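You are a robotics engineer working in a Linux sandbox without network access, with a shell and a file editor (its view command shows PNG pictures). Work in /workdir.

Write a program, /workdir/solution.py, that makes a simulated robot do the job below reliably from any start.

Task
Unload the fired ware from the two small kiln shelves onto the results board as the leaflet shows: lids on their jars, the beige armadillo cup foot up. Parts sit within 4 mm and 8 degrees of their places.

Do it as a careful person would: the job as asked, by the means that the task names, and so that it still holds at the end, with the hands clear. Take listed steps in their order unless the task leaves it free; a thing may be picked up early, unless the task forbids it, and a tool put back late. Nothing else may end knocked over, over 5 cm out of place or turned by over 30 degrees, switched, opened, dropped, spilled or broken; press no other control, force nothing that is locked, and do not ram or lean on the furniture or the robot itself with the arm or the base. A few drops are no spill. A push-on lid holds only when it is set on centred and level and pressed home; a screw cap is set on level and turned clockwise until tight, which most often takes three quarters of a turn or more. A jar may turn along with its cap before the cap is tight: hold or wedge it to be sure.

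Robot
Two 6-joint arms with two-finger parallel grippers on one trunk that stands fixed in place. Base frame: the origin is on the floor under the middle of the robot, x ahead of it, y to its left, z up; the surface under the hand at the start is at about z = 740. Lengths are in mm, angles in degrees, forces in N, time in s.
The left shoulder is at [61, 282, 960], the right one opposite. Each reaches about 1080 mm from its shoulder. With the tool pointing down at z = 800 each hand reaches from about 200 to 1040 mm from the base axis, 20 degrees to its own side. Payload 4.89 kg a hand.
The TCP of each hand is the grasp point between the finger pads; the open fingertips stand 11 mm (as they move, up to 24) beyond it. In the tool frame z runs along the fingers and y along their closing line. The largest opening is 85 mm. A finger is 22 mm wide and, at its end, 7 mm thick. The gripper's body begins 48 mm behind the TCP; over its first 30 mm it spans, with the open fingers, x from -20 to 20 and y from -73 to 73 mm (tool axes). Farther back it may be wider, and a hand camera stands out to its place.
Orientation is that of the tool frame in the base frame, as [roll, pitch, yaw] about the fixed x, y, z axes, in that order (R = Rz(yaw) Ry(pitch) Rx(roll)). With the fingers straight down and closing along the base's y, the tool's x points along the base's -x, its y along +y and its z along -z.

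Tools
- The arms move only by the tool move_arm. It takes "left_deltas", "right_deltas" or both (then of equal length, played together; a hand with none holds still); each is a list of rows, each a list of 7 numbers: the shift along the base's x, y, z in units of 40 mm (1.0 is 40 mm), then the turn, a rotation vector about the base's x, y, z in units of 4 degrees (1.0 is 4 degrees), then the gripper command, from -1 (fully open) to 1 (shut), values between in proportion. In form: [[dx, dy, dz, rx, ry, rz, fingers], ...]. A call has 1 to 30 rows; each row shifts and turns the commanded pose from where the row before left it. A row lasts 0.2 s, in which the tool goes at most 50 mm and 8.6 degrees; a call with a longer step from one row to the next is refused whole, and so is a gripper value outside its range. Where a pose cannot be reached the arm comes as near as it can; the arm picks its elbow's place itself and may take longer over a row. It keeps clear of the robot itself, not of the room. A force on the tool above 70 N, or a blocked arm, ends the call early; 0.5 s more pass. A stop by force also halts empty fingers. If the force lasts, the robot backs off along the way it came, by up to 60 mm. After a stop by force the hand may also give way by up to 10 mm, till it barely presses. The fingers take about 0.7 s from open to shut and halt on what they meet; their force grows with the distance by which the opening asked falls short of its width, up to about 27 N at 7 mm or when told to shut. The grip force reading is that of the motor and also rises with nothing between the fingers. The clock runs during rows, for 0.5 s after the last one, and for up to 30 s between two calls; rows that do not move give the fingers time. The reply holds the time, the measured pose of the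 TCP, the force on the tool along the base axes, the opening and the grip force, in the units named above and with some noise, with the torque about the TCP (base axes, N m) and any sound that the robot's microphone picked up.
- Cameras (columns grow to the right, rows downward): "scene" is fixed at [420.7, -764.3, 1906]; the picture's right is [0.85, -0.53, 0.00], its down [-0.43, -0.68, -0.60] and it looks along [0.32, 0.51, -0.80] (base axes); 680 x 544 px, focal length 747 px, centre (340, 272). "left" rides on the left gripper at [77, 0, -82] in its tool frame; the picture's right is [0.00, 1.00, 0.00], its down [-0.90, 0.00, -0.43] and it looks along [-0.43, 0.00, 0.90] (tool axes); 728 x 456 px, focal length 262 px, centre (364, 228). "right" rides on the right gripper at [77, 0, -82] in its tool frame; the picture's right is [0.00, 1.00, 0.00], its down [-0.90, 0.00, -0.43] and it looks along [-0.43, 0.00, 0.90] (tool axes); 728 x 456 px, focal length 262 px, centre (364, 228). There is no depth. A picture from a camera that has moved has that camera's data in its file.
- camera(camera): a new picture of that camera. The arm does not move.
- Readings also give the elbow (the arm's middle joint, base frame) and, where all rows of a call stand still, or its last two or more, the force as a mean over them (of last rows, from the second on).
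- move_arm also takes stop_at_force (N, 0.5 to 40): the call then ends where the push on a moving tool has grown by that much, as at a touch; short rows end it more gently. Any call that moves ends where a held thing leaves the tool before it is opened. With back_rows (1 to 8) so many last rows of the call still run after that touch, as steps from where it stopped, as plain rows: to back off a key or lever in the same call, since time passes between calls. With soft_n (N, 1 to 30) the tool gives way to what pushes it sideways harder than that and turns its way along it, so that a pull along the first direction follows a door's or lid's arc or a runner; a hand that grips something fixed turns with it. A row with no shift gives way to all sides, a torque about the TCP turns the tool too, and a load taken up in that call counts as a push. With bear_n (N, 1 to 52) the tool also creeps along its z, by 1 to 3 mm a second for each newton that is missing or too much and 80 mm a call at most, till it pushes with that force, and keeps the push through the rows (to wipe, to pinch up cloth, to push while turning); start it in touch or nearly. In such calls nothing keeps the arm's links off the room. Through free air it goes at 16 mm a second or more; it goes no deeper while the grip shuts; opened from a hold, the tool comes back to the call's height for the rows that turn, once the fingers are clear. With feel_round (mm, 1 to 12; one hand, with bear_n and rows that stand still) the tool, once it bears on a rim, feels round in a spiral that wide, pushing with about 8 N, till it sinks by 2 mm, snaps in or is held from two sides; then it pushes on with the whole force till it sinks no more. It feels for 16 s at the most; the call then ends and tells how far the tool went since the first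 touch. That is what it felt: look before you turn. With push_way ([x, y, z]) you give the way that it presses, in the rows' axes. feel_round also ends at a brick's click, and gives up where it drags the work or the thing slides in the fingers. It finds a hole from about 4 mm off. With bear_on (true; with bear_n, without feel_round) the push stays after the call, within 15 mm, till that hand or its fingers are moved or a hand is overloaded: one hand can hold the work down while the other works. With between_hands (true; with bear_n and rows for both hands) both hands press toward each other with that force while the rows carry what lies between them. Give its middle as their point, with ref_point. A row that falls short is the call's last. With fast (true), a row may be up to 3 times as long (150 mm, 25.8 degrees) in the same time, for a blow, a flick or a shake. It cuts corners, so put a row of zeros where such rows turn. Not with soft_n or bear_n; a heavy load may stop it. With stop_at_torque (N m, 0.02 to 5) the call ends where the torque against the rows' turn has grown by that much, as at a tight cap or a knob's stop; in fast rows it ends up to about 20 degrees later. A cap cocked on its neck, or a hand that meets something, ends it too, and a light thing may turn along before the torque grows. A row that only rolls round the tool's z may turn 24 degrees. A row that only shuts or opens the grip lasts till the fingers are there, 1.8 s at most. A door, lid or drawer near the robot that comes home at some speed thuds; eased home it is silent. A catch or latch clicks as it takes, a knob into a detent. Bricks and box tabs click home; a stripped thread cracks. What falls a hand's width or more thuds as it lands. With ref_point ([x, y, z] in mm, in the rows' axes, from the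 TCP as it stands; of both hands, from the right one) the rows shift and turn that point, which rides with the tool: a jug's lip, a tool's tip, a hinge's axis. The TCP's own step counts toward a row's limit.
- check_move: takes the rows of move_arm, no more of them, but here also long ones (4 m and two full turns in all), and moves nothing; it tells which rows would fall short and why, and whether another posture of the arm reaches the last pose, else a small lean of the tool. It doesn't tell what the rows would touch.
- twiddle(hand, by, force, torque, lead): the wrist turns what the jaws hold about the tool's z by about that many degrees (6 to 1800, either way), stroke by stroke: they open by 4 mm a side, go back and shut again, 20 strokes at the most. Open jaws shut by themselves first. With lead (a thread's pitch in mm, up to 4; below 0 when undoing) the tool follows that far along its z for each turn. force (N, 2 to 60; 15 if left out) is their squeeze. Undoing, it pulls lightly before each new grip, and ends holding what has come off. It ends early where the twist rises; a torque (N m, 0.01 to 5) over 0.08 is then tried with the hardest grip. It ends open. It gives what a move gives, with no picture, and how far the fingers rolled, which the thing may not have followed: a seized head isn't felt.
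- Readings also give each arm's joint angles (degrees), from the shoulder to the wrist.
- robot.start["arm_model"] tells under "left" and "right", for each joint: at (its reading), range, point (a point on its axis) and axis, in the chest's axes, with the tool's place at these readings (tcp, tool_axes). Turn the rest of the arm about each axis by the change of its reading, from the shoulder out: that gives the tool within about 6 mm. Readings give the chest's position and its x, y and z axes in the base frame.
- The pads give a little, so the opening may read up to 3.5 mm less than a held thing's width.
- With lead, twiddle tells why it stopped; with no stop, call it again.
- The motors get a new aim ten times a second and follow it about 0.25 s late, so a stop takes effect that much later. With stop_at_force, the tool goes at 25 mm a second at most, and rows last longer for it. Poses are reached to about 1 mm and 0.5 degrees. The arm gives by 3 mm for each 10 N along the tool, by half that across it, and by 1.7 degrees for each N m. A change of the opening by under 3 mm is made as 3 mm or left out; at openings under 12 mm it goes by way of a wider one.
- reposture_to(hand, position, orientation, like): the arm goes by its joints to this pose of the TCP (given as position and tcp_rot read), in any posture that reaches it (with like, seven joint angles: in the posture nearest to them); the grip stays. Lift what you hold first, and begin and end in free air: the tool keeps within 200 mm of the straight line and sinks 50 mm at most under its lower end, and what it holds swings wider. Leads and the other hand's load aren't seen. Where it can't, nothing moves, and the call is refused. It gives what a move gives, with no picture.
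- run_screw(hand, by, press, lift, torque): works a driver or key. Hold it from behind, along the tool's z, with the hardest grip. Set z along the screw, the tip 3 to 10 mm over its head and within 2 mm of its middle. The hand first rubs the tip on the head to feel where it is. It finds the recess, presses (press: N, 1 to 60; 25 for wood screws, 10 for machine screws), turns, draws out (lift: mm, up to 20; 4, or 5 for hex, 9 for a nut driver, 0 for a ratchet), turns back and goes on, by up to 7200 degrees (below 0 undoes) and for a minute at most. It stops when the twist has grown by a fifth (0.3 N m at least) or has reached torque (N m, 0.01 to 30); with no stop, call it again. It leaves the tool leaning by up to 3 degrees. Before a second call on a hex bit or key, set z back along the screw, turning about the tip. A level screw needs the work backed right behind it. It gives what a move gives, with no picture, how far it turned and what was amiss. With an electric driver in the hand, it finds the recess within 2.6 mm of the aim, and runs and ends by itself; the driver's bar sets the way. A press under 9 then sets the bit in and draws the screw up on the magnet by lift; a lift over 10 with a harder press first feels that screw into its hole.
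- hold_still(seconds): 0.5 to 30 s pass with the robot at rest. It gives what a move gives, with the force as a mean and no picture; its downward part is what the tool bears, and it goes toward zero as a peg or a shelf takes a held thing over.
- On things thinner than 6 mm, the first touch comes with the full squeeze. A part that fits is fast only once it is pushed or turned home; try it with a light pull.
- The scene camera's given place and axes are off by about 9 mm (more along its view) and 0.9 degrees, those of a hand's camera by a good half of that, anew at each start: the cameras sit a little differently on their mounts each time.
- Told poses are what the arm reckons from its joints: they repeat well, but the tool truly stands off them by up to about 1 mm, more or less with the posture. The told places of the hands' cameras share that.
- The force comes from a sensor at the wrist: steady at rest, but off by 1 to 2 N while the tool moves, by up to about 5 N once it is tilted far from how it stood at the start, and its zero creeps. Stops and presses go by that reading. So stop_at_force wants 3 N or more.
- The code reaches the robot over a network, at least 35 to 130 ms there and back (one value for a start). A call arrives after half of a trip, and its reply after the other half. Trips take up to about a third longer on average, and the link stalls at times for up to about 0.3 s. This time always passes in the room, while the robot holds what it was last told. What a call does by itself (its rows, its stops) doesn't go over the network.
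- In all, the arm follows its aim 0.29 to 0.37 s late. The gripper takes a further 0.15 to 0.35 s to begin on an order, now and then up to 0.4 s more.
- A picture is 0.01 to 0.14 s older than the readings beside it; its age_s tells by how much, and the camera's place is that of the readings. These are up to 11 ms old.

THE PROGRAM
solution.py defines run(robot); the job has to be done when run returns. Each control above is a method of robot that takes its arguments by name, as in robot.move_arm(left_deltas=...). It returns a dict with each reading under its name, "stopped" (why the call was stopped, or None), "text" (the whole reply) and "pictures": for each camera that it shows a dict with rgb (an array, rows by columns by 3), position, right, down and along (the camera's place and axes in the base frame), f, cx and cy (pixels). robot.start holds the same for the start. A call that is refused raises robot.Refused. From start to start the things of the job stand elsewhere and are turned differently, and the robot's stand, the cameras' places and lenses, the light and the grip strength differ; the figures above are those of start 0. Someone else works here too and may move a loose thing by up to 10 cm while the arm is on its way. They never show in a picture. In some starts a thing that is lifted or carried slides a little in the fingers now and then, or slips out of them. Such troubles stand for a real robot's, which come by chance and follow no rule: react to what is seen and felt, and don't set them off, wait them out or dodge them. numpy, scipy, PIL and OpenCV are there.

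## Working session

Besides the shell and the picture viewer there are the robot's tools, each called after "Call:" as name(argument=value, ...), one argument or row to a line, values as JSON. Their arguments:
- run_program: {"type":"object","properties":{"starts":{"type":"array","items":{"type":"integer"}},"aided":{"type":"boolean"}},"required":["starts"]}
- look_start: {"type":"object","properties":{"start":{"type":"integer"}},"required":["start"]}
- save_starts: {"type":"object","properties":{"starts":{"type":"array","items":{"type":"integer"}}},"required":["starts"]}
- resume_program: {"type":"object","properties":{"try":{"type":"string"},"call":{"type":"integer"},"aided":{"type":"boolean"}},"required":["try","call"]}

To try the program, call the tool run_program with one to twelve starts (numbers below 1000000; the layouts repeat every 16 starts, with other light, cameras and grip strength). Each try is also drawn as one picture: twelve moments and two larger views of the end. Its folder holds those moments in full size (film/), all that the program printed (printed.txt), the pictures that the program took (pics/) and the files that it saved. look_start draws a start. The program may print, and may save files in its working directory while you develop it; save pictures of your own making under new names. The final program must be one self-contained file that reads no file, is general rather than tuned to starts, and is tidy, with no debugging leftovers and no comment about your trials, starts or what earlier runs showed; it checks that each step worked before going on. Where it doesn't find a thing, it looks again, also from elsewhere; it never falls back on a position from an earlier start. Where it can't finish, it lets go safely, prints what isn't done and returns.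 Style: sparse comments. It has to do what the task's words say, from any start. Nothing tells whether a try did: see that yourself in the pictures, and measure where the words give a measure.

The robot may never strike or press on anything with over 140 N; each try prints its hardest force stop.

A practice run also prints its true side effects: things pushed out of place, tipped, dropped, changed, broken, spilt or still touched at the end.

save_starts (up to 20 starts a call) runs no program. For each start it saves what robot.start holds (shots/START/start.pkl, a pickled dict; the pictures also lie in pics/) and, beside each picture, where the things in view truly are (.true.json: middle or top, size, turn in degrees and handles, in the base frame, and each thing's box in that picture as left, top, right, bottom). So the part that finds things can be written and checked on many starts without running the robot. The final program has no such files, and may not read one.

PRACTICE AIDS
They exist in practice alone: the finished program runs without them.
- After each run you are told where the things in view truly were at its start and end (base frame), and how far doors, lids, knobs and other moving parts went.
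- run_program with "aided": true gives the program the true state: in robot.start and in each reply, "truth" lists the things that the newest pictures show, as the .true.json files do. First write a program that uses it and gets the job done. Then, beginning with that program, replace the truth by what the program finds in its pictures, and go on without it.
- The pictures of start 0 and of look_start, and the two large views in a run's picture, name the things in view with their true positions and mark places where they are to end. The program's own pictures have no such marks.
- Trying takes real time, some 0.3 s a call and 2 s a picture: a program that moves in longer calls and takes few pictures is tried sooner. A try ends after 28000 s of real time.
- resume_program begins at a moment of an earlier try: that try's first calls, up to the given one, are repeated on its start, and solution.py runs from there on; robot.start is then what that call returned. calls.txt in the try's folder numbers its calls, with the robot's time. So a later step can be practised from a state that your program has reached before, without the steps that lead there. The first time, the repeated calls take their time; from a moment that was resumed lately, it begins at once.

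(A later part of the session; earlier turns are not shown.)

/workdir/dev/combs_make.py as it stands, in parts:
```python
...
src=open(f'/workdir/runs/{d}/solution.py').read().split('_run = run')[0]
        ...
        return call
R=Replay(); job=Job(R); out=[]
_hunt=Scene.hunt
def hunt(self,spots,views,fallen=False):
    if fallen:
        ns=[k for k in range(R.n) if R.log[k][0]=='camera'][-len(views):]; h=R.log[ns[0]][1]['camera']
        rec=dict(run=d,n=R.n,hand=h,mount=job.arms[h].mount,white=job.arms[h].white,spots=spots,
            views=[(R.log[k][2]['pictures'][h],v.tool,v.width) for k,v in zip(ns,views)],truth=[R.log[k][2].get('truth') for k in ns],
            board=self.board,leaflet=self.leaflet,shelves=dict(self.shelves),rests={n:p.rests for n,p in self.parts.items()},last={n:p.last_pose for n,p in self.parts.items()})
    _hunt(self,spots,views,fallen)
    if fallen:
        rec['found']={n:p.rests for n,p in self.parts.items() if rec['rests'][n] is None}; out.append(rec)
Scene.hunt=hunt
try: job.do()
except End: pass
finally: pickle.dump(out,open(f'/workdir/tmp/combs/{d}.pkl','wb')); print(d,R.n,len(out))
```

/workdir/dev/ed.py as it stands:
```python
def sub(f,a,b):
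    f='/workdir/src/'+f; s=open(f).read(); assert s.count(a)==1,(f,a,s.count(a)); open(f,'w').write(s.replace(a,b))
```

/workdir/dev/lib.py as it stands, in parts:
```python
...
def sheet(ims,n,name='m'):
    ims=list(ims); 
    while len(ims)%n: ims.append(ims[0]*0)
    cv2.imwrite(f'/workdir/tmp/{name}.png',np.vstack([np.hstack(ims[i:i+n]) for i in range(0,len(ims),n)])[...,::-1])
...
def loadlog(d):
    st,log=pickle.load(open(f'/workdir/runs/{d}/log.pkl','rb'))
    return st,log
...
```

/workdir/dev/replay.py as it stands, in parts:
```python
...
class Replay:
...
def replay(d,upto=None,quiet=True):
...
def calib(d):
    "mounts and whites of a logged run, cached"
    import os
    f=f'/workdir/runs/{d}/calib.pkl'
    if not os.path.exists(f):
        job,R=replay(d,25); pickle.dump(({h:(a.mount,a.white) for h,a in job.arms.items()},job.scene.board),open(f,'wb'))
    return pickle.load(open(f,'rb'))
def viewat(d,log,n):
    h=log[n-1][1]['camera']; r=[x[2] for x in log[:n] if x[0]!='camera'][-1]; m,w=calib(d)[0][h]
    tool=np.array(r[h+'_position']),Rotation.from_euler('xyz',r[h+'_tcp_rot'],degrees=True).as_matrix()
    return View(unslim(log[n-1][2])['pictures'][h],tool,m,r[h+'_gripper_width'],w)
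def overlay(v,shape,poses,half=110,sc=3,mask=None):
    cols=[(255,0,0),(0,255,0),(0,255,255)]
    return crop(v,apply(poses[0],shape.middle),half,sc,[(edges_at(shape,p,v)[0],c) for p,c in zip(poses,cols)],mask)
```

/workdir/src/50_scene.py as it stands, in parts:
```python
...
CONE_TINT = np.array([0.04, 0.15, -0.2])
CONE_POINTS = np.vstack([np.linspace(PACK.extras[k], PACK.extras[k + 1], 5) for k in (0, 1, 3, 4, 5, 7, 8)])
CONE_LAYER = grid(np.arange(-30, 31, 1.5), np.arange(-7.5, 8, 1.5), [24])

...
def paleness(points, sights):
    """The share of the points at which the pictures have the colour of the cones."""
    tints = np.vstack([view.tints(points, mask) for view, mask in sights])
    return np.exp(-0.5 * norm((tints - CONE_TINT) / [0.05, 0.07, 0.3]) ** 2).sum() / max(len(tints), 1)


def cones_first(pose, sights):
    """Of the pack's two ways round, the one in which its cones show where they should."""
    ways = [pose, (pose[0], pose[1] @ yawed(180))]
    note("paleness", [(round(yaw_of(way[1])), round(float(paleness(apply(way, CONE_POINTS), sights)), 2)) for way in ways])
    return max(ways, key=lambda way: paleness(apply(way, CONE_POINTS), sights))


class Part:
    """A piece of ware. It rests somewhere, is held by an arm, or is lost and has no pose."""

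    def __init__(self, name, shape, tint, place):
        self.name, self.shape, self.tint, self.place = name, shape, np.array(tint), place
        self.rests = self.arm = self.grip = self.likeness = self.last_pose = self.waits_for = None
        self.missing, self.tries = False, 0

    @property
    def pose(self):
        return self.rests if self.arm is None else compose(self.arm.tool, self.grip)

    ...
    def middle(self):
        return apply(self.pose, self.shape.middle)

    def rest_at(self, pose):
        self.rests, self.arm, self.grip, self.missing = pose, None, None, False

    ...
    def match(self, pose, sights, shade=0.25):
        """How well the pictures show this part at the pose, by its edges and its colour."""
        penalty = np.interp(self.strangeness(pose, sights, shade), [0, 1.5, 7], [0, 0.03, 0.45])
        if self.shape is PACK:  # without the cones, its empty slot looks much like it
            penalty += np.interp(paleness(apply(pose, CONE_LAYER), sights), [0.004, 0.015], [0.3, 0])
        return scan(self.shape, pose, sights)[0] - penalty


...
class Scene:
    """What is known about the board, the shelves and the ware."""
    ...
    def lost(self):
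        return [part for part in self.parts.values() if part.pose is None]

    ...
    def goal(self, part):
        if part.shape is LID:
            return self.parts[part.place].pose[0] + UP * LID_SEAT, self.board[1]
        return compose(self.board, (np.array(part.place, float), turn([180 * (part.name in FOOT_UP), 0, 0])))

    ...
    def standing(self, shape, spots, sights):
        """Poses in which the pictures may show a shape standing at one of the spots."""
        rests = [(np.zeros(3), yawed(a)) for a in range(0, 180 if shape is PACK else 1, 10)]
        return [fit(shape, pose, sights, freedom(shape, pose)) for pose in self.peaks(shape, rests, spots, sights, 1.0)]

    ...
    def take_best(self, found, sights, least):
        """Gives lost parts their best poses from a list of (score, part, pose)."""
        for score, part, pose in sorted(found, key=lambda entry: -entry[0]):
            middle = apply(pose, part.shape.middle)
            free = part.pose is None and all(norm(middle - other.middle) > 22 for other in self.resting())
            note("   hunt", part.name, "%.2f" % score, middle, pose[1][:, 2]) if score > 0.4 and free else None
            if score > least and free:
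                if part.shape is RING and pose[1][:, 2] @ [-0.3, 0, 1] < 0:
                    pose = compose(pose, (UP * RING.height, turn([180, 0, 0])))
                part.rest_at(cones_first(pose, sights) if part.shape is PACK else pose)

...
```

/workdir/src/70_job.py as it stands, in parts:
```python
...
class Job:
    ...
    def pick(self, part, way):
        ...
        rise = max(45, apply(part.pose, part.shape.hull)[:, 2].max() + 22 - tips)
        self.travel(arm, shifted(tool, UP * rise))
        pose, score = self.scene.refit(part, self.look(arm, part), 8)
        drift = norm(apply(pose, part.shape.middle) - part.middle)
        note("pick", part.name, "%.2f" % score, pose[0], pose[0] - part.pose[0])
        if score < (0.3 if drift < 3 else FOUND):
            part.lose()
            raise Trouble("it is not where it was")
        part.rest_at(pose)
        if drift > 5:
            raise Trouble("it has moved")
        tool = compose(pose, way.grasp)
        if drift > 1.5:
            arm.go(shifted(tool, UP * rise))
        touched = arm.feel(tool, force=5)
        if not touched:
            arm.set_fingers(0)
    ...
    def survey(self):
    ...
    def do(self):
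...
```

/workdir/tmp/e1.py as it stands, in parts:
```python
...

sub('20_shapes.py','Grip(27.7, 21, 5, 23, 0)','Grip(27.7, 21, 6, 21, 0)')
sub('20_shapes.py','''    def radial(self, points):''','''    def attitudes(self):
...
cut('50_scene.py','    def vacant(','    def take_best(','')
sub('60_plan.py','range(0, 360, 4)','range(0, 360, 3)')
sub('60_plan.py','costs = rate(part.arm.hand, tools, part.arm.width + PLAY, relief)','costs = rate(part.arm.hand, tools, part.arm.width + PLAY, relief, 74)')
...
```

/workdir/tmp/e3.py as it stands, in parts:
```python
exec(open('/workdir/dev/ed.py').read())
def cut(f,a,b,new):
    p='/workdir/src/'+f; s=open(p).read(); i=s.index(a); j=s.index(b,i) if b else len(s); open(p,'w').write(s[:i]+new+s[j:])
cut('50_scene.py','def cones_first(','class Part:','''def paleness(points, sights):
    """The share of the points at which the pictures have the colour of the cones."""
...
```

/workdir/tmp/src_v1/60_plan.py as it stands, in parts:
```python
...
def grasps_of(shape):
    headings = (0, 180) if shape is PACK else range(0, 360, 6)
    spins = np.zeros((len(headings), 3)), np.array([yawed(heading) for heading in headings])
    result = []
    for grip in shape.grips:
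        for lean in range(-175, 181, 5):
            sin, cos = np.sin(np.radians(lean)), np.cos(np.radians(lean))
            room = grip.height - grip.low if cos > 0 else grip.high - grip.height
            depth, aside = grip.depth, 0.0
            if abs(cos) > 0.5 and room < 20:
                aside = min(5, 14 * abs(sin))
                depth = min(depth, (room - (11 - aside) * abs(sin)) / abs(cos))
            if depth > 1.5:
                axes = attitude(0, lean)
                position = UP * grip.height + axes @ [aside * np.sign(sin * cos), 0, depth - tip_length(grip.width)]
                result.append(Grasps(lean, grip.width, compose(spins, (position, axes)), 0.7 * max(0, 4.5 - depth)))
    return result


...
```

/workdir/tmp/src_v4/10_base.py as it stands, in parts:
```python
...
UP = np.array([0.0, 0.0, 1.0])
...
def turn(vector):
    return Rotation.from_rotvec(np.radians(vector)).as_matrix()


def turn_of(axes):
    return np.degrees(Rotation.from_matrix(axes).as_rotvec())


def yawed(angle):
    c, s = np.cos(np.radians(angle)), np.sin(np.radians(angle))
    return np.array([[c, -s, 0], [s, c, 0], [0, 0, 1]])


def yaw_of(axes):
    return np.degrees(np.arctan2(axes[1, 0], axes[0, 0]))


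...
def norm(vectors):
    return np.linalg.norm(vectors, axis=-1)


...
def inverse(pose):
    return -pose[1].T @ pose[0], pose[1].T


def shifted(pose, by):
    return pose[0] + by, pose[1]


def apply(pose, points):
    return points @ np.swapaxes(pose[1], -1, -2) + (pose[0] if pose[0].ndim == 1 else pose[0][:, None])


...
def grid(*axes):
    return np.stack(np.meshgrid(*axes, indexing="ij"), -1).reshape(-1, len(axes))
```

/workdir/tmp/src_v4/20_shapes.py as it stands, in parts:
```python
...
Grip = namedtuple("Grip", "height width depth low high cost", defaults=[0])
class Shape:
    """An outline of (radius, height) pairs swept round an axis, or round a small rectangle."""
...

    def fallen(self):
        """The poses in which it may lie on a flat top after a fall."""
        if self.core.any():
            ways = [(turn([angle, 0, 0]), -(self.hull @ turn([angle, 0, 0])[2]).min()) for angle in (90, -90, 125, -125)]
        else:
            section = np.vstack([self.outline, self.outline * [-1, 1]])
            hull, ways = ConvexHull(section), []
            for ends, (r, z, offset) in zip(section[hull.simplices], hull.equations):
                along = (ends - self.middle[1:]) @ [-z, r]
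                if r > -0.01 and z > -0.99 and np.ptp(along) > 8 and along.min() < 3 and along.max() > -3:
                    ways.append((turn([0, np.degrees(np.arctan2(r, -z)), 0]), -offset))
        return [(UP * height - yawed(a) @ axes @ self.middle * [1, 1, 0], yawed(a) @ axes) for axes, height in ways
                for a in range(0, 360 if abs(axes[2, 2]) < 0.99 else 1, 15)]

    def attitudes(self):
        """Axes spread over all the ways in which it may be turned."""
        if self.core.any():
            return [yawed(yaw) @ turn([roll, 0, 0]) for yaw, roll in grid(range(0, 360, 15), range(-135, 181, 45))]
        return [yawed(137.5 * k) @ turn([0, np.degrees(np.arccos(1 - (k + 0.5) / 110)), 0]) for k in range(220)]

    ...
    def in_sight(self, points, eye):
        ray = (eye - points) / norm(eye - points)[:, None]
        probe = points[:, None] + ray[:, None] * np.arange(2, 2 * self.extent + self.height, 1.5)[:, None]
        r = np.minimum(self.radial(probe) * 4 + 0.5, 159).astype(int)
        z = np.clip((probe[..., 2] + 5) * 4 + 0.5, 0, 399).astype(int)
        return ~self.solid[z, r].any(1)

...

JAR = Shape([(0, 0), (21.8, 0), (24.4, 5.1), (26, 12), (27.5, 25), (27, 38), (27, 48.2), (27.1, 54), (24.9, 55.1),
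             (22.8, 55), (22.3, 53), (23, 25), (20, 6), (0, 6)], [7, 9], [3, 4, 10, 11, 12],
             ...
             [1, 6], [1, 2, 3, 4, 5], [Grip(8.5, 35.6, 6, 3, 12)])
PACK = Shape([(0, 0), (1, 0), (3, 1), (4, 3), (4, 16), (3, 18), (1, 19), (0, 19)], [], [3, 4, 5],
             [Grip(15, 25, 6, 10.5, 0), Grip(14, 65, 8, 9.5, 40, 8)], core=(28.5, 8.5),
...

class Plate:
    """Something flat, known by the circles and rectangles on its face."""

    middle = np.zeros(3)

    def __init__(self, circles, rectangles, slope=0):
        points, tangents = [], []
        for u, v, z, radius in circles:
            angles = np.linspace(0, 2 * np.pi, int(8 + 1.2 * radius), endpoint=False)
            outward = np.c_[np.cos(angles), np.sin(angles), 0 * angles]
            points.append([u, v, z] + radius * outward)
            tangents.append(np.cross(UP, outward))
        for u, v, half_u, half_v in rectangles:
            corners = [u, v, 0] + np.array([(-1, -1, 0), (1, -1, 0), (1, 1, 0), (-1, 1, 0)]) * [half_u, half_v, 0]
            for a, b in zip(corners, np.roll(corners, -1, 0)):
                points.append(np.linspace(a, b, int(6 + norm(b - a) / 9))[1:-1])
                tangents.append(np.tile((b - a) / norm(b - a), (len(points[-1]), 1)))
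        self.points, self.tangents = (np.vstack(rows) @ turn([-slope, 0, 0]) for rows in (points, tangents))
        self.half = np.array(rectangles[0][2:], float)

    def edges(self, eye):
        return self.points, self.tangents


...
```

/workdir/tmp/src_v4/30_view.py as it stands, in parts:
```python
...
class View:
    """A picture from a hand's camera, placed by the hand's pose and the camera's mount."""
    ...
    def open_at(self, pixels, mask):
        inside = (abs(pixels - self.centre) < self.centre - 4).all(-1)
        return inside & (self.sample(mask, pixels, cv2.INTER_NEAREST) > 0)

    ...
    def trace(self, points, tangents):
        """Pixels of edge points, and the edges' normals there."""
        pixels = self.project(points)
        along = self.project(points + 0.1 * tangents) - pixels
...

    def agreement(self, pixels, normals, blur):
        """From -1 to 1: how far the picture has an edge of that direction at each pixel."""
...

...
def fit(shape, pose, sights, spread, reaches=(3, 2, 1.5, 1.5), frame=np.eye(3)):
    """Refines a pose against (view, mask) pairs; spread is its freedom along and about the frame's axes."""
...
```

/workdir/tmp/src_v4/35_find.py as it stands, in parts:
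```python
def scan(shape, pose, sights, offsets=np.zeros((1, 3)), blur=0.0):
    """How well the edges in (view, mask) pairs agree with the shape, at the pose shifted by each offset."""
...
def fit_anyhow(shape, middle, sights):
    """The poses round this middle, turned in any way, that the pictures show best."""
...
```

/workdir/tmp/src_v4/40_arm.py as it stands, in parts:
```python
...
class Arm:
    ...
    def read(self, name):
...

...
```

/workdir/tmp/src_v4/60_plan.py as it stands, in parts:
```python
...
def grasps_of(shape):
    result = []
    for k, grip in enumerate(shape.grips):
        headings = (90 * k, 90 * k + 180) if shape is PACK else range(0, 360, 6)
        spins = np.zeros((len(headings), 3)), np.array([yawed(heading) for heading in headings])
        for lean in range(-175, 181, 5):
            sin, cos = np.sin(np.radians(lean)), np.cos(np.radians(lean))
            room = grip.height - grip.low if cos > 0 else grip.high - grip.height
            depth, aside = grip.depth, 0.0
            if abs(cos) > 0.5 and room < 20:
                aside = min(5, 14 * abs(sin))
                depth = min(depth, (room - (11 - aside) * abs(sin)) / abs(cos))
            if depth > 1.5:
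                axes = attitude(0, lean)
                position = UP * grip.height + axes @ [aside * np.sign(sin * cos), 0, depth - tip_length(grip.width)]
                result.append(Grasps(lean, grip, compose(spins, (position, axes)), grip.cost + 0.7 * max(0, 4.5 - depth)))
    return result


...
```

View /workdir/tmp/m.png

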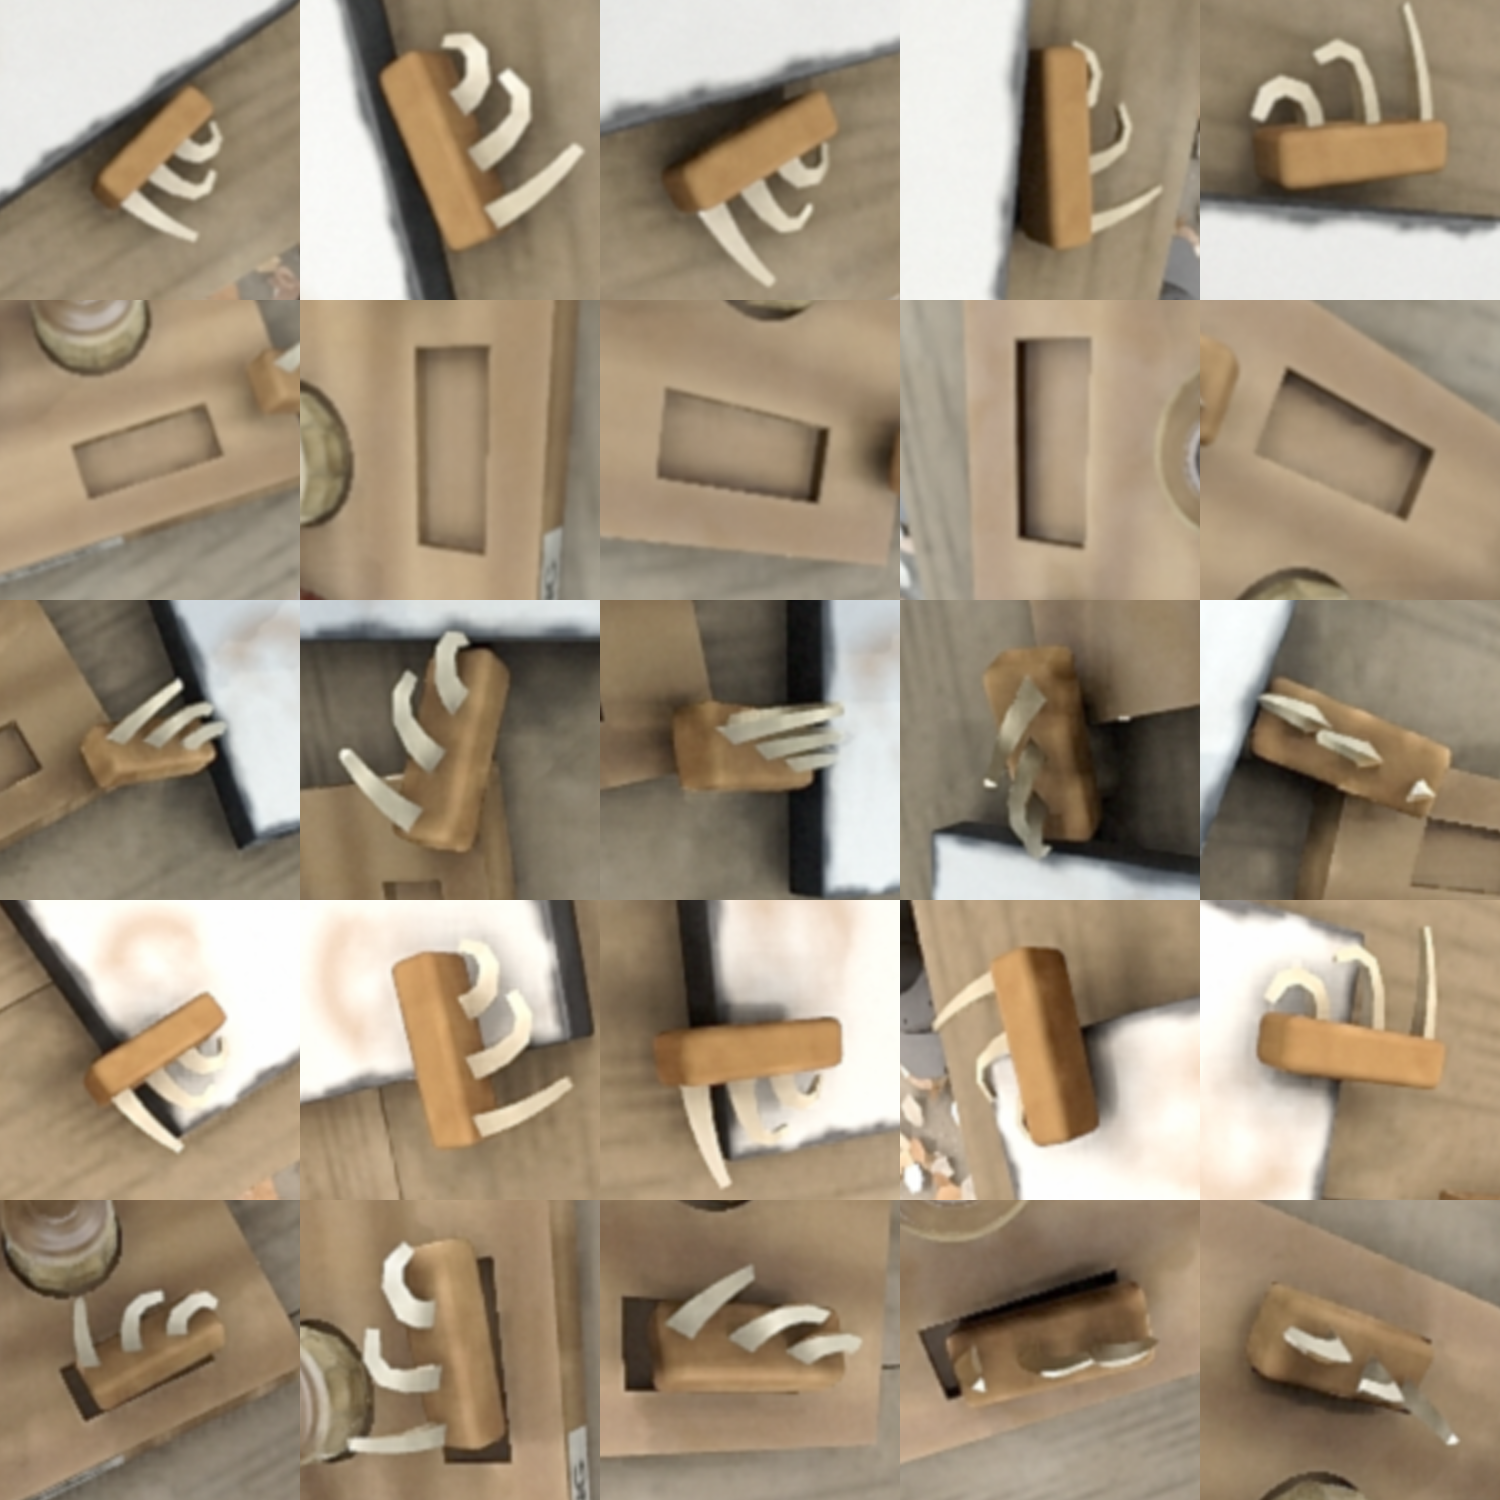

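```bash
cd /workdir && export OMP_NUM_THREADS=1 && cat > tmp/e.py <<'E'
exec(open('/workdir/dev/ed.py').read())
sub('20_shapes.py','''JAR = Shape(''','''class Pack(Shape):
    """A block with bent cones on it, each given by points of its middle line and its half width there."""

    def __init__(self, cones, *arguments, **options):
        self.shape_cones(cones)
        girth = [self.spine + self.girths[:, None] * way for way in np.vstack([np.eye(3), -np.eye(3)])]
        super().__init__(*arguments, extras=np.vstack(girth), **options)

    def shape_cones(self, cones):
        links = [(np.array(a, float), np.array(b, float)) for cone in cones for a, b in zip(cone, cone[1:])]
        rows = np.array([[*(a + (b - a) * share), *(b - a)[:3] / norm((b - a)[:3])]
                         for a, b in links for share in (1 / 6, 1 / 2, 5 / 6)])
        self.spine, self.girths, self.ways = rows[:, :3], rows[:, 3], rows[:, 4:]

    def edges(self, eye):
        across = np.cross(self.ways, eye - self.spine)
        clear = norm(across) > 0.5 * norm(eye - self.spine)
        across *= (self.girths / norm(across))[:, None]
        points = np.vstack([(self.spine + across)[clear], (self.spine - across)[clear]])
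        seen, block = self.in_sight(points, eye), super().edges(eye)
        return np.vstack([block[0], points[seen]]), np.vstack([block[1], np.tile(self.ways[clear], (2, 1))[seen]])


JAR = Shape(''')
s=open('/workdir/src/20_shapes.py').read()
a=s.index('PACK = Shape('); b=s.index('class Plate')
s=s[:a]+'''CONES = [[(-26, 4, 19, 3.5), (-25, 4, 28, 3), (-23, 4, 37, 2.5), (-21, 4, 46, 2), (-19, 4, 55, 1.5)],
         [(-7, 0, 19, 3.5), (-6, 0, 28, 3), (-3, 0, 36, 2.6), (2, 0, 42, 2.2), (8, 0, 42, 1.9), (12, 0, 37, 1.5)],
         [(13, -4, 19, 3.5), (15, -4, 27, 3), (21, -4, 32, 2.6), (27, -4, 31, 2.2), (32, -4, 23, 1.5)]]
PACK = Pack(CONES, [(0, 0), (1, 0), (3, 1), (4, 3), (4, 16), (3, 18), (1, 19), (0, 19)], [], [3, 4, 5],
            [Grip(15, 25, 6, 10.5, 0), Grip(14, 65, 8, 9.5, 40, 8), Grip(13, 65, 3, -10, 40, 9)], core=(28.5, 8.5))


'''+s[b:]
open('/workdir/src/20_shapes.py','w').write(s)
sub('60_plan.py','''    for k, grip in enumerate(shape.grips):
        headings = (90 * k, 90 * k + 180) if shape is PACK else range(0, 360, 6)
''','''    for grip in shape.grips:
        headings = range(0, 360, 6) if shape is not PACK else (0, 180) if grip.width < 45 else (90, 270)
''')
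sub('50_scene.py','''CONE_POINTS = np.vstack([np.linspace(PACK.extras[k], PACK.extras[k + 1], 5) for k in (0, 1, 3, 4, 5, 7, 8)])
''','''CONE_POINTS = PACK.spine
''')
E
python3 tmp/e.py; cat > tmp/a.py <<'E'
exec(open('/workdir/dev/replay.py').read())
cases={2:([668,-318.6,751.6],(537,543,545,547,549)),5:([737.4,-309.3,768.8],(398,404,406,409,411)),6:([672.1,-217.9,776.1],(423,429,431,434,436)),10:([746.2,-203,772.9],(351,357,359,361,363))}
ims=[];sets=[]
for s,(m,ns) in cases.items():
    d='016_start%d'%s; st,log=loadlog(d)
    vs=[viewat(d,log,n) for n in ns]; S=[(v,v.free) for v in vs[1:]]
    t=time.time(); ps=fit_anyhow(PACK,np.array(m),S); p=ps[0]
    print(s,[round(float(scan(PACK,q,S)[0]),2) for q in ps],apply(p,PACK.middle),p[1][:,2],time.time()-t)
    ims+=[overlay(v,PACK,[p],60,2.5) for v in vs]; sets.append((p,vs))
sheet(ims,5); pickle.dump([(p,[v.__dict__ for v in vs]) for p,vs in sets],open('/workdir/tmp/packsets.pkl','wb'))
E
python3 tmp/a.py
```

```text
2 [0.61, 0.43, 0.4, 0.38, 0.37, 0.37, 0.35, 0.33] [ 667.9  -318.1   753.46] [-0.97 -0.25  0.  ] 4.418499231338501
5 [0.36, 0.35, 0.31, 0.3, 0.29, 0.27, 0.26, 0.26] [ 739.17 -310.03  766.46] [ 0.02  0.07 -1.  ] 4.364918231964111
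6 [0.6, 0.36, 0.34, 0.32, 0.32, 0.32, 0.29, 0.29] [ 672.19 -217.13  777.63] [-1.   -0.07  0.01] 4.4760284423828125
10 [0.44, 0.43, 0.42, 0.33, 0.31, 0.3, 0.3, 0.3] [ 748.53 -203.49  768.82] [-0.02 -0.05 -1.  ] 4.474968671798706
```

```bash
cd /workdir && export OMP_NUM_THREADS=1 && cat > tmp/b.py <<'E'
exec(open('/workdir/dev/replay.py').read())
raw=pickle.load(open('/workdir/tmp/packsets.pkl','rb'))
def mk(d):
    v=View.__new__(View); v.__dict__.update(d); return v
sets=[[p,[mk(d) for d in vs]] for p,vs in raw]
for k in (1,3):
    p,vs=sets[k]; S=[(v,v.free) for v in vs]; m=apply(p,PACK.middle)
    c=[]
    for yaw in range(0,360,15):
        for pitch in (-20,0,20):
            ax=yawed(yaw)@turn([0,pitch,0]); q=m-ax@PACK.middle,ax
            off=grid(*[np.arange(-6,7,2)]*3); sc=scan(PACK,q,S,off,2.0); c.append((sc.max(),shifted(q,off[sc.argmax()])))
    c.sort(key=lambda e:-e[0]); ps=[fit(PACK,q,S,[4,4,4,10,10,10],(6,4,3,2,2)) for _,q in c[:10]]
    ps.sort(key=lambda q:-scan(PACK,q,S)[0]); sets[k][0]=ps[0]; print(k,scan(PACK,ps[0],S),ps[0][1][:,2])
for d in ('014_start9','014_start10','014_start15','016_start1','014_start17'):
    st,log=loadlog(d); ns=[i+1 for i,x in enumerate(log) if x[0]=='camera'][-3:]
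    vs=[viewat(d,log,n) for n in ns]; sc=Scene(); sc.board=calib(d)[1]; p=sc.goal(sc.parts['cone pack'])
    S=[(v,v.free) for v in vs]; sets.append([fit(PACK,p,S,[2,2,.5,1,1,3]),vs])
cones=[np.array(c,float) for c in CONES]
def total(blur):
    PACK.shape_cones(cones); t=0
    for p,vs in sets:
        for v in vs:
            eye=apply(inverse(p),v.eye)
            across=np.cross(PACK.ways,eye-PACK.spine); clear=norm(across)>0.5*norm(eye-PACK.spine); across*=(PACK.girths/norm(across))[:,None]
            pts=apply(p,np.vstack([PACK.spine+across,PACK.spine-across])); tg=np.tile(PACK.ways,(2,1))@p[1].T
            px,nm=v.trace(pts,tg); ok=np.tile(clear,2)&v.open_at(px,v.free)
            t+=(v.agreement(px,nm,blur)*ok).sum()/len(ok)
    return t/sum(len(vs) for p,vs in sets)
for blur,step in ((2.5,1.5),(1.5,1),(1.0,.7),(0.0,.5),(0.0,.3)):
    for it in range(2):
        best=total(blur)
        for c in cones:
            for i in range(len(c)):
                for j in range(4):
                    if i==0 and j==2: continue
                    if j==3 and blur>1.2: continue
                    for sg in (1,-1):
                        while True:
                            c[i,j]+=sg*step*(.5 if j==3 else 1); L=norm(np.diff(c[:,:3],axis=0)); t=total(blur)
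                            if t>best+1e-4 and L.min()>5.5 and L.max()<11 and c[i,3]>1.2: best=t
                            else: c[i,j]-=sg*step*(.5 if j==3 else 1); break
        PACK.shape_cones(cones)
        if blur<1.2:
            for s in sets: s[0]=fit(PACK,s[0],[(v,v.free) for v in s[1]],[2,2,2,3,3,3],(2,1.5))
    print(blur,best,[round(float(scan(PACK,p,[(v,v.free) for v in vs])[0]),2) for p,vs in sets],flush=True)
for c in cones: print([tuple(r) for r in c.round(1).tolist()])
sheet([overlay(v,PACK,[p],50,3) for p,vs in sets[:4] for v in vs]+[overlay(vs[0],PACK,[p],50,3) for p,vs in sets[4:]],5)
pickle.dump([(p,[v.__dict__ for v in vs]) for p,vs in sets],open('/workdir/tmp/packsets2.pkl','wb'))
E
time python3 tmp/b.py
```

```text
1 [0.53] [-0.06 -0.38  0.92]
3 [0.39] [0.1  0.24 0.97]
2.5 0.376553873168964 [0.64, 0.53, 0.61, 0.41, 0.7, 0.64, 0.63, 0.63, 0.67]
1.5 0.43451612944985 [0.65, 0.51, 0.61, 0.41, 0.7, 0.63, 0.63, 0.62, 0.67]
1.0 0.47531797733959585 [0.65, 0.55, 0.62, 0.42, 0.68, 0.65, 0.65, 0.63, 0.69]
0.0 0.5277408237128227 [0.66, 0.58, 0.63, 0.43, 0.69, 0.66, 0.65, 0.64, 0.7]
0.0 0.5322968428162101 [0.66, 0.59, 0.63, 0.44, 0.69, 0.66, 0.67, 0.65, 0.7]
[(-26.5, 4.1, 19.0, 5.4), (-25.9, 5.0, 29.8, 3.0), (-23.5, 3.7, 38.6, 2.6), (-21.0, 4.0, 46.3, 2.9), (-18.5, 4.3, 52.4, 2.6)]
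[(-6.8, 0.9, 19.0, 4.6), (-5.0, -0.5, 29.5, 3.7), (-2.7, 0.1, 36.5, 2.2), (2.5, 0.8, 40.9, 1.2), (8.0, 1.0, 41.0, 1.5), (13.5, 0.5, 40.0, 2.2)]
[(13.7, -4.3, 19.0, 4.2), (16.5, -4.3, 28.5, 2.8), (21.5, -4.0, 31.0, 1.6), (27.0, -3.8, 30.5, 1.2), (31.5, -3.5, 27.0, 1.2)]
real	0m12.738s
user	0m10.966s
sys	0m1.725s
```

View /workdir/tmp/m.png

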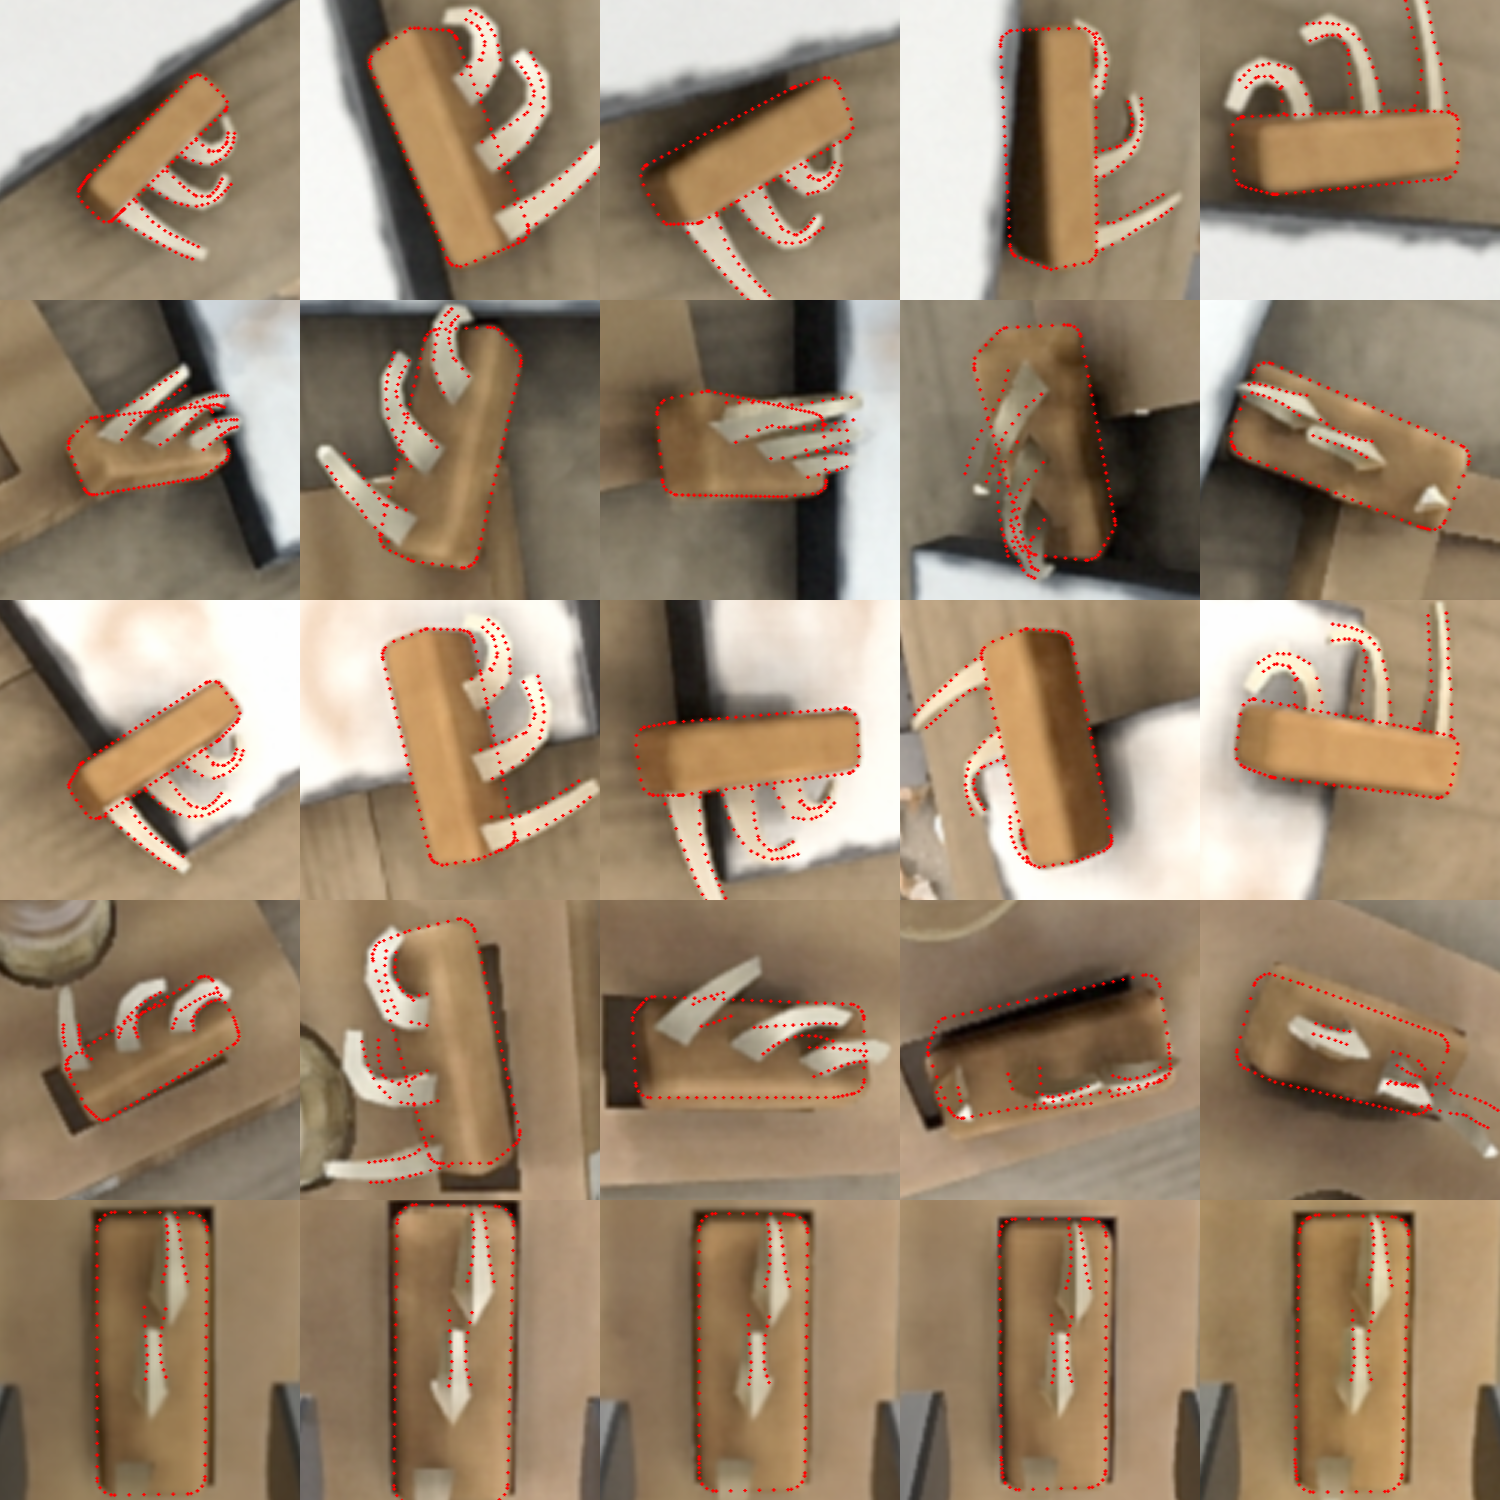

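```bash
cd /workdir && export OMP_NUM_THREADS=1 && cat > tmp/e.py <<'E'
exec(open('/workdir/dev/ed.py').read())
s=open('/workdir/src/20_shapes.py').read()
a=s.index('CONES = '); b=s.index('PACK = Pack')
s=s[:a]+'''CONES = [[(-26, 4, 19, 4), (-25.3, 4, 28, 3.2), (-23.5, 4, 37, 2.7), (-21.2, 4, 46, 2.2), (-18, 4, 55, 1.8)],
         [(-6.5, 0, 19, 4), (-5.3, 0, 28.5, 3.2), (-2.7, 0, 36.5, 2.5), (2.5, 0, 41, 2), (8, 0, 41, 1.8), (13, 0, 38, 1.7)],
         [(13.7, -4, 19, 4), (16, -4, 27.5, 3), (21.5, -4, 31.3, 2.2), (27, -4, 30.3, 1.8), (32, -4, 24, 1.6)]]
'''+s[b:]
open('/workdir/src/20_shapes.py','w').write(s)
sub('20_shapes.py','''        self.shape_cones(cones)
        girth = [self.spine + self.girths[:, None] * way for way in np.vstack([np.eye(3), -np.eye(3)])]
        super().__init__(*arguments, extras=np.vstack(girth), **options)

    def shape_cones(self, cones):
        links''','''        links''')
sub('20_shapes.py','''rows[:, 3], rows[:, 4:]
''','''rows[:, 3], rows[:, 4:]
        girth = [self.spine + self.girths[:, None] * way for way in np.vstack([np.eye(3), -np.eye(3)])]
        super().__init__(*arguments, extras=np.vstack(girth), **options)

    def rests(self):
        return [(axes, -(self.hull @ axes[2]).min()) for axes in (turn([a, 0, 0]) for a in (90, -90, 25, -25))]

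    def attitudes(self):
        return [yawed(137.5 * k) @ turn([0, 70 * (k / 1500 - 0.5), 0]) @ turn([149.12 * k, 0, 0]) for k in range(1500)]
''')
sub('20_shapes.py','''    def fallen(self):
        """The poses in which it may lie on a flat top after a fall."""
        if self.core.any():
            ways = [(turn([angle, 0, 0]), -(self.hull @ turn([angle, 0, 0])[2]).min()) for angle in (90, -90, 125, -125)]
        else:
            section = np.vstack([self.outline, self.outline * [-1, 1]])
            hull, ways = ConvexHull(section), []
            for ends, (r, z, offset) in zip(section[hull.simplices], hull.equations):
                along = (ends - self.middle[1:]) @ [-z, r]
                if r > -0.01 and z > -0.99 and np.ptp(along) > 8 and along.min() < 3 and along.max() > -3:
                    ways.append((turn([0, np.degrees(np.arctan2(r, -z)), 0]), -offset))
        return [(UP * height - yawed(a) @ axes @ self.middle * [1, 1, 0], yawed(a) @ axes) for axes, height in ways
                for a in range(0, 360 if abs(axes[2, 2]) < 0.99 else 1, 15)]

    def attitudes(self):
        """Axes spread over all the ways in which it may be turned."""
        if self.core.any():
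            return [yawed(yaw) @ turn([roll, 0, 0]) for yaw, roll in grid(range(0, 360, 15), range(-135, 181, 45))]
''','''    def rests(self):
        """The axes and heights with which it may lie on a flat top, other than upright."""
        section = np.vstack([self.outline, self.outline * [-1, 1]])
        hull, ways = ConvexHull(section), []
        for ends, (r, z, offset) in zip(section[hull.simplices], hull.equations):
            along = (ends - self.middle[1:]) @ [-z, r]
            if r > -0.01 and z > -0.99 and np.ptp(along) > 8 and along.min() < 3 and along.max() > -3:
                ways.append((turn([0, np.degrees(np.arctan2(r, -z)), 0]), -offset))
        return ways

    def fallen(self):
        return [(UP * height - yawed(a) @ axes @ self.middle * [1, 1, 0], yawed(a) @ axes)
                for axes, height in self.rests() for a in range(0, 360 if abs(axes[2, 2]) < 0.99 else 1, 15)]

    def attitudes(self):
        """Axes spread over the ways in which it may be turned."""
''')
E
python3 tmp/e.py; cat > tmp/a.py <<'E'
exec(open('/workdir/dev/replay.py').read())
raw=pickle.load(open('/workdir/tmp/packsets.pkl','rb'))
def mk(d):
    v=View.__new__(View); v.__dict__.update(d); return v
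A=Rotation.from_matrix(np.array(PACK.attitudes())); rng=np.random.default_rng(0)
T=Rotation.from_euler('xyz',np.c_[rng.uniform(-180,180,300),rng.uniform(-30,30,300),rng.uniform(-180,180,300)],degrees=True)
for B in (A,A[::3]):
    print(np.percentile([np.degrees((B*t.inv()).magnitude().min()) for t in T],[50,90,100]))
ims=[]
for p0,vs in raw:
    vs=[mk(d) for d in vs]; S=[(v,v.free) for v in vs[1:]]
    for j in range(2):
        t=time.time(); ps=fit_anyhow(PACK,apply(p0,PACK.middle)+rng.normal(0,4,3),S); p=ps[0]
        print([round(float(scan(PACK,q,S)[0]),2) for q in ps],apply(p,PACK.middle),p[1][:,2],round(time.time()-t),round(paleness(apply(p,PACK.spine),S),2))
    ims+=[overlay(v,PACK,[p],50,3) for v in vs]
sheet(ims,5)
E
python3 tmp/a.py
```

```text
[ 9.36 12.13 14.36]
[14.86 25.67 33.37]
[0.65, 0.64, 0.64, 0.63, 0.6, 0.46, 0.44, 0.43] [ 667.54 -318.27  753.52] [-0.97 -0.24  0.  ] 28 0.82
[0.65, 0.64, 0.63, 0.63, 0.63, 0.47, 0.43, 0.43] [ 667.59 -318.25  753.5 ] [-0.97 -0.24 -0.  ] 28 0.81
[0.6, 0.48, 0.47, 0.43, 0.42, 0.4, 0.4, 0.4] [ 737.17 -309.28  769.1 ] [-0.01 -0.47  0.88] 24 0.54
[0.6, 0.48, 0.48, 0.43, 0.41, 0.4, 0.4, 0.39] [ 737.18 -309.27  769.13] [-0.01 -0.47  0.88] 25 0.54
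[0.65, 0.64, 0.64, 0.63, 0.62, 0.6, 0.55, 0.48] [ 672.11 -217.02  777.47] [-1.   -0.06  0.01] 25 0.48
[0.64, 0.64, 0.64, 0.62, 0.61, 0.58, 0.48, 0.47] [ 672.06 -217.03  777.47] [-1.   -0.06  0.01] 25 0.49
[0.59, 0.55, 0.47, 0.47, 0.45, 0.44, 0.43, 0.41] [ 746.74 -203.53  771.13] [0.3  0.12 0.95] 24 0.46
[0.6, 0.55, 0.47, 0.46, 0.45, 0.44, 0.43, 0.41] [ 746.74 -203.53  771.13] [0.29 0.12 0.95] 24 0.46
```

```bash
cd /workdir && export OMP_NUM_THREADS=1 && cat > tmp/e.py <<'E'
exec(open('/workdir/dev/ed.py').read())
s=open('/workdir/src/50_scene.py').read()
a=s.index('def cones_first'); b=s.index('class Part')
s=s[:a]+s[b:]
open('/workdir/src/50_scene.py','w').write(s)
sub('50_scene.py','''CONE_POINTS = PACK.spine
CONE_LAYER = grid(np.arange(-30, 31, 1.5), np.arange(-7.5, 8, 1.5), [24])
''','')
sub('50_scene.py','''np.interp(paleness(apply(pose, CONE_LAYER), sights), [0.004, 0.015], [0.3, 0])''','''np.interp(paleness(apply(pose, PACK.spine), sights), [0.02, 0.15], [0.25, 0])''')
sub('50_scene.py','''part.rest_at(cones_first(pose, sights) if part.shape is PACK else pose)''','''part.rest_at(pose)''')
sub('50_scene.py','''range(0, 180 if shape is PACK else 1, 10)''','''range(0, 360 if shape is PACK else 1, 10)''')
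E
python3 tmp/e.py; cat > tmp/a.py <<'E'
exec(open('/workdir/dev/replay.py').read())
note=lambda *a:None
_tb=Scene.take_best
def tb(self,found,sights,least):
    f=sorted([e for e in found if e[1].shape is PACK],key=lambda e:-e[0])
    if f and least==0.6 and f[0][0]>0.3:
        p=f[0][2]; other=[e for e in f if norm(turn_of(e[2][1]@p[1].T))>90 or norm(e[2][0]-p[0])>15]
        print('  ',round(f[0][0],2),'yaw',round(yaw_of(p[1])),'pale',round(paleness(apply(p,PACK.spine),sights),2),'next',other and (round(other[0][0],2),round(yaw_of(other[0][2][1])),round(norm(other[0][2][0]-p[0]))),end='')
    _tb(self,found,sights,least)
Scene.take_best=tb
for d in sys.argv[1:]:
    R=Replay(d); job=Job(R); print(d,end='')
    job.survey(); print('  lost',[p.name for p in job.scene.lost()], job.scene.parts['cone pack'].pose is not None and round(yaw_of(job.scene.parts['cone pack'].pose[1])),flush=True)
E
(python3 tmp/a.py 016_start{0,1,2,3,4,5,6,9,10} > tmp/o1 2>&1 &  python3 tmp/a.py 016_start{11,14,15} 015_start{7,8,12,13} 014_start{16,17,20,23} > tmp/o2 2>&1; wait); cat tmp/o1 tmp/o2
```

```text
016_start0   0.78 yaw -84 pale 0.48 next (np.float64(0.61), 95, 0)  lost [] -84
016_start1   0.79 yaw -80 pale 0.4 next (np.float64(0.65), 100, 0)  lost [] -80
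016_start2   0.8 yaw -85 pale 0.52 next (np.float64(0.62), 94, 0)  lost [] -85
016_start3   0.68 yaw -92 pale 0.51 next (np.float64(0.64), 92, 1)  lost [] -92
016_start4   0.73 yaw -101 pale 0.5 next (np.float64(0.6), 79, 0)  lost [] -101
016_start5   0.71 yaw -102 pale 0.56 next (np.float64(0.56), 78, 0)  lost [] -102
016_start6   0.78 yaw -88 pale 0.48 next (np.float64(0.63), 93, 0)  lost [] -88
016_start9   0.8 yaw -74 pale 0.55 next (np.float64(0.66), 106, 0)  lost [] -74
016_start10   0.68 yaw -89 pale 0.59 next (np.float64(0.6), 93, 1)  lost [] -89
016_start11   0.7 yaw -105 pale 0.43 next (np.float64(0.55), 73, 0)  lost [] -105
016_start14   0.8 yaw -71 pale 0.48 next (np.float64(0.62), 109, 0)  lost [] -71
016_start15   0.79 yaw -82 pale 0.59 next (np.float64(0.63), 98, 0)  lost [] -82
015_start7   0.82 yaw -89 pale 0.54 next (np.float64(0.64), 90, 0)  lost [] -89
015_start8   0.73 yaw -101 pale 0.41 next (np.float64(0.59), 79, 0)  lost [] -101
015_start12   0.8 yaw -78 pale 0.58 next (np.float64(0.64), 101, 0)  lost [] -78
015_start13   0.69 yaw -100 pale 0.56 next (np.float64(0.61), 84, 1)  lost [] -100
014_start16   0.7 yaw -89 pale 0.5 next (np.float64(0.63), 95, 2)  lost [] -89
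014_start17   0.82 yaw -80 pale 0.55 next (np.float64(0.64), 100, 0)  lost [] -80
014_start20   0.69 yaw -101 pale 0.54 next (np.float64(0.56), 79, 0)  lost [] -101
014_start23   0.78 yaw -90 pale 0.5 next (np.float64(0.62), 90, 0)  lost [] -90
```

```bash
cd /workdir && export OMP_NUM_THREADS=1 && python3 - <<'E'
exec(open('/workdir/dev/ed.py').read())
sub('50_scene.py','''[0.02, 0.15], [0.25, 0])''','''[0, 0.15, 0.45], [0.25, 0.1, 0])''')
s=open('/workdir/dev/combs_make.py').read()
s=s[:s.index('R=Replay()')]+'''R=Replay(); job=Job(R); out=[]
_init=View.__init__
def init(self,picture,tool,mount,width,white=np.full(3,200.)):
    _init(self,picture,tool,mount,width,white); self.src=(R.n,tool,width,R.log[R.n-1][1]['camera'])
View.__init__=init
seen={}
def hook(kind):
    old=getattr(Scene,kind)
    def new(self,part,where,views,*a):
        seen[kind,part.name]=seen.get((kind,part.name),0)+1
        rec=dict(kind=kind,part=part.name,run=d,n=R.n,where=where,calib={h:(a.mount,a.white) for h,a in job.arms.items()},
            views=[(R.log[v.src[0]-1][2]['pictures'][v.src[3]],*v.src[1:]) for v in views],truth=[R.log[v.src[0]-1][2].get('truth') for v in views],
            board=self.board,leaflet=self.leaflet,shelves=dict(self.shelves),rests={n:p.rests for n,p in self.parts.items()},last={n:p.last_pose for n,p in self.parts.items()})
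        r=old(self,part,where,views,*a)
        rec['found']=part.rests; rec['result']=r
        if seen[kind,part.name]<=2: out.append(rec)
        if part.name=='cone pack' and kind=='identify': raise End
        return r
    setattr(Scene,kind,new)
hook('leads'); hook('identify')
try: job.do()
except End: pass
finally: pickle.dump(out,open(f'/workdir/tmp/combs2/{d}.pkl','wb')); print(d,R.n,len(out))
'''
open('/workdir/dev/combs_make2.py','w').write(s)
E
mkdir -p tmp/combs2; cat dev/combs.py; (for s in 14 2 3 5 1 9; do python3 dev/combs_make2.py 016_start$s 560 | tail -1; done > tmp/o1 2>&1 & for s in 10 6 4 0 11 15; do python3 dev/combs_make2.py 016_start$s 560 | tail -1; done > tmp/o2 2>&1; wait); cat tmp/o1 tmp/o2
```

```text
exec(open('/workdir/dev/lib.py').read())
TN={'jar':'spice jar','lid':'spice jar lid','vase':'posy vase','cup':'armadillo cup','ring':'draw ring','pack':'slumped cone pat'}
def cases(pat='*'):
    return [c for f in sorted(glob.glob(f'/workdir/tmp/combs/{pat}.pkl')) for c in pickle.load(open(f,'rb'))]
def setup(c):
    sc=Scene(); sc.board,sc.leaflet,sc.shelves=c['board'],c['leaflet'],c['shelves']
    for n,p in sc.parts.items(): p.rests=c['rests'][n]; p.last_pose=c['last'][n]
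    views=[View({**p,'rgb':cv2.imdecode(p['rgb'],1)},t,c['mount'],w,c['white']) for p,t,w in c['views']]
    return sc,views
def true_of(c,name):
    "the true thing of that kind that no known part accounts for"
    T=[t for L in c['truth'] for t in (L or []) if t['name']==TN[name.split()[1]]]
    known=[apply(p,dict((w[0],w[1]) for w in WARE)[n].middle) for n,p in c['rests'].items() if p is not None and n.split()[1]==name.split()[1]]
    T=[t for t in T if all(norm(np.array(t['centre'])-k)>12 for k in known)]
    return T[0] if T else None
Still running in the background as job /tmp/bash_jobs.1000/4e6a459139f6 (pid 7919).
```

```bash
cd /workdir; cat /tmp/bash_jobs.1000/4e6a459139f6/rc 2>/dev/null; cat tmp/o1 tmp/o2; ls tmp/combs2; pgrep -af combs_make2
```

```text
0
016_start14 560 12
016_start2 549 12
016_start3 422 8
016_start5 411 4
016_start1 386 0
016_start9 427 6
016_start10 363 7
016_start6 436 8
Traceback (most recent call last):
  File "/workdir/dev/combs_make2.py", line 41, in <module>
    try: job.do()
         ~~~~~~^^
  File "<string>", line 1636, in do
  File "<string>", line 1608, in work
Trouble: the beige cup cannot be set down
016_start4 396 8
016_start0 465 7
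016_start11 438 4
016_start15 405 4
016_start0.pkl
016_start1.pkl
016_start10.pkl
016_start11.pkl
016_start14.pkl
016_start15.pkl
016_start2.pkl
016_start3.pkl
016_start4.pkl
016_start5.pkl
016_start6.pkl
016_start9.pkl
```

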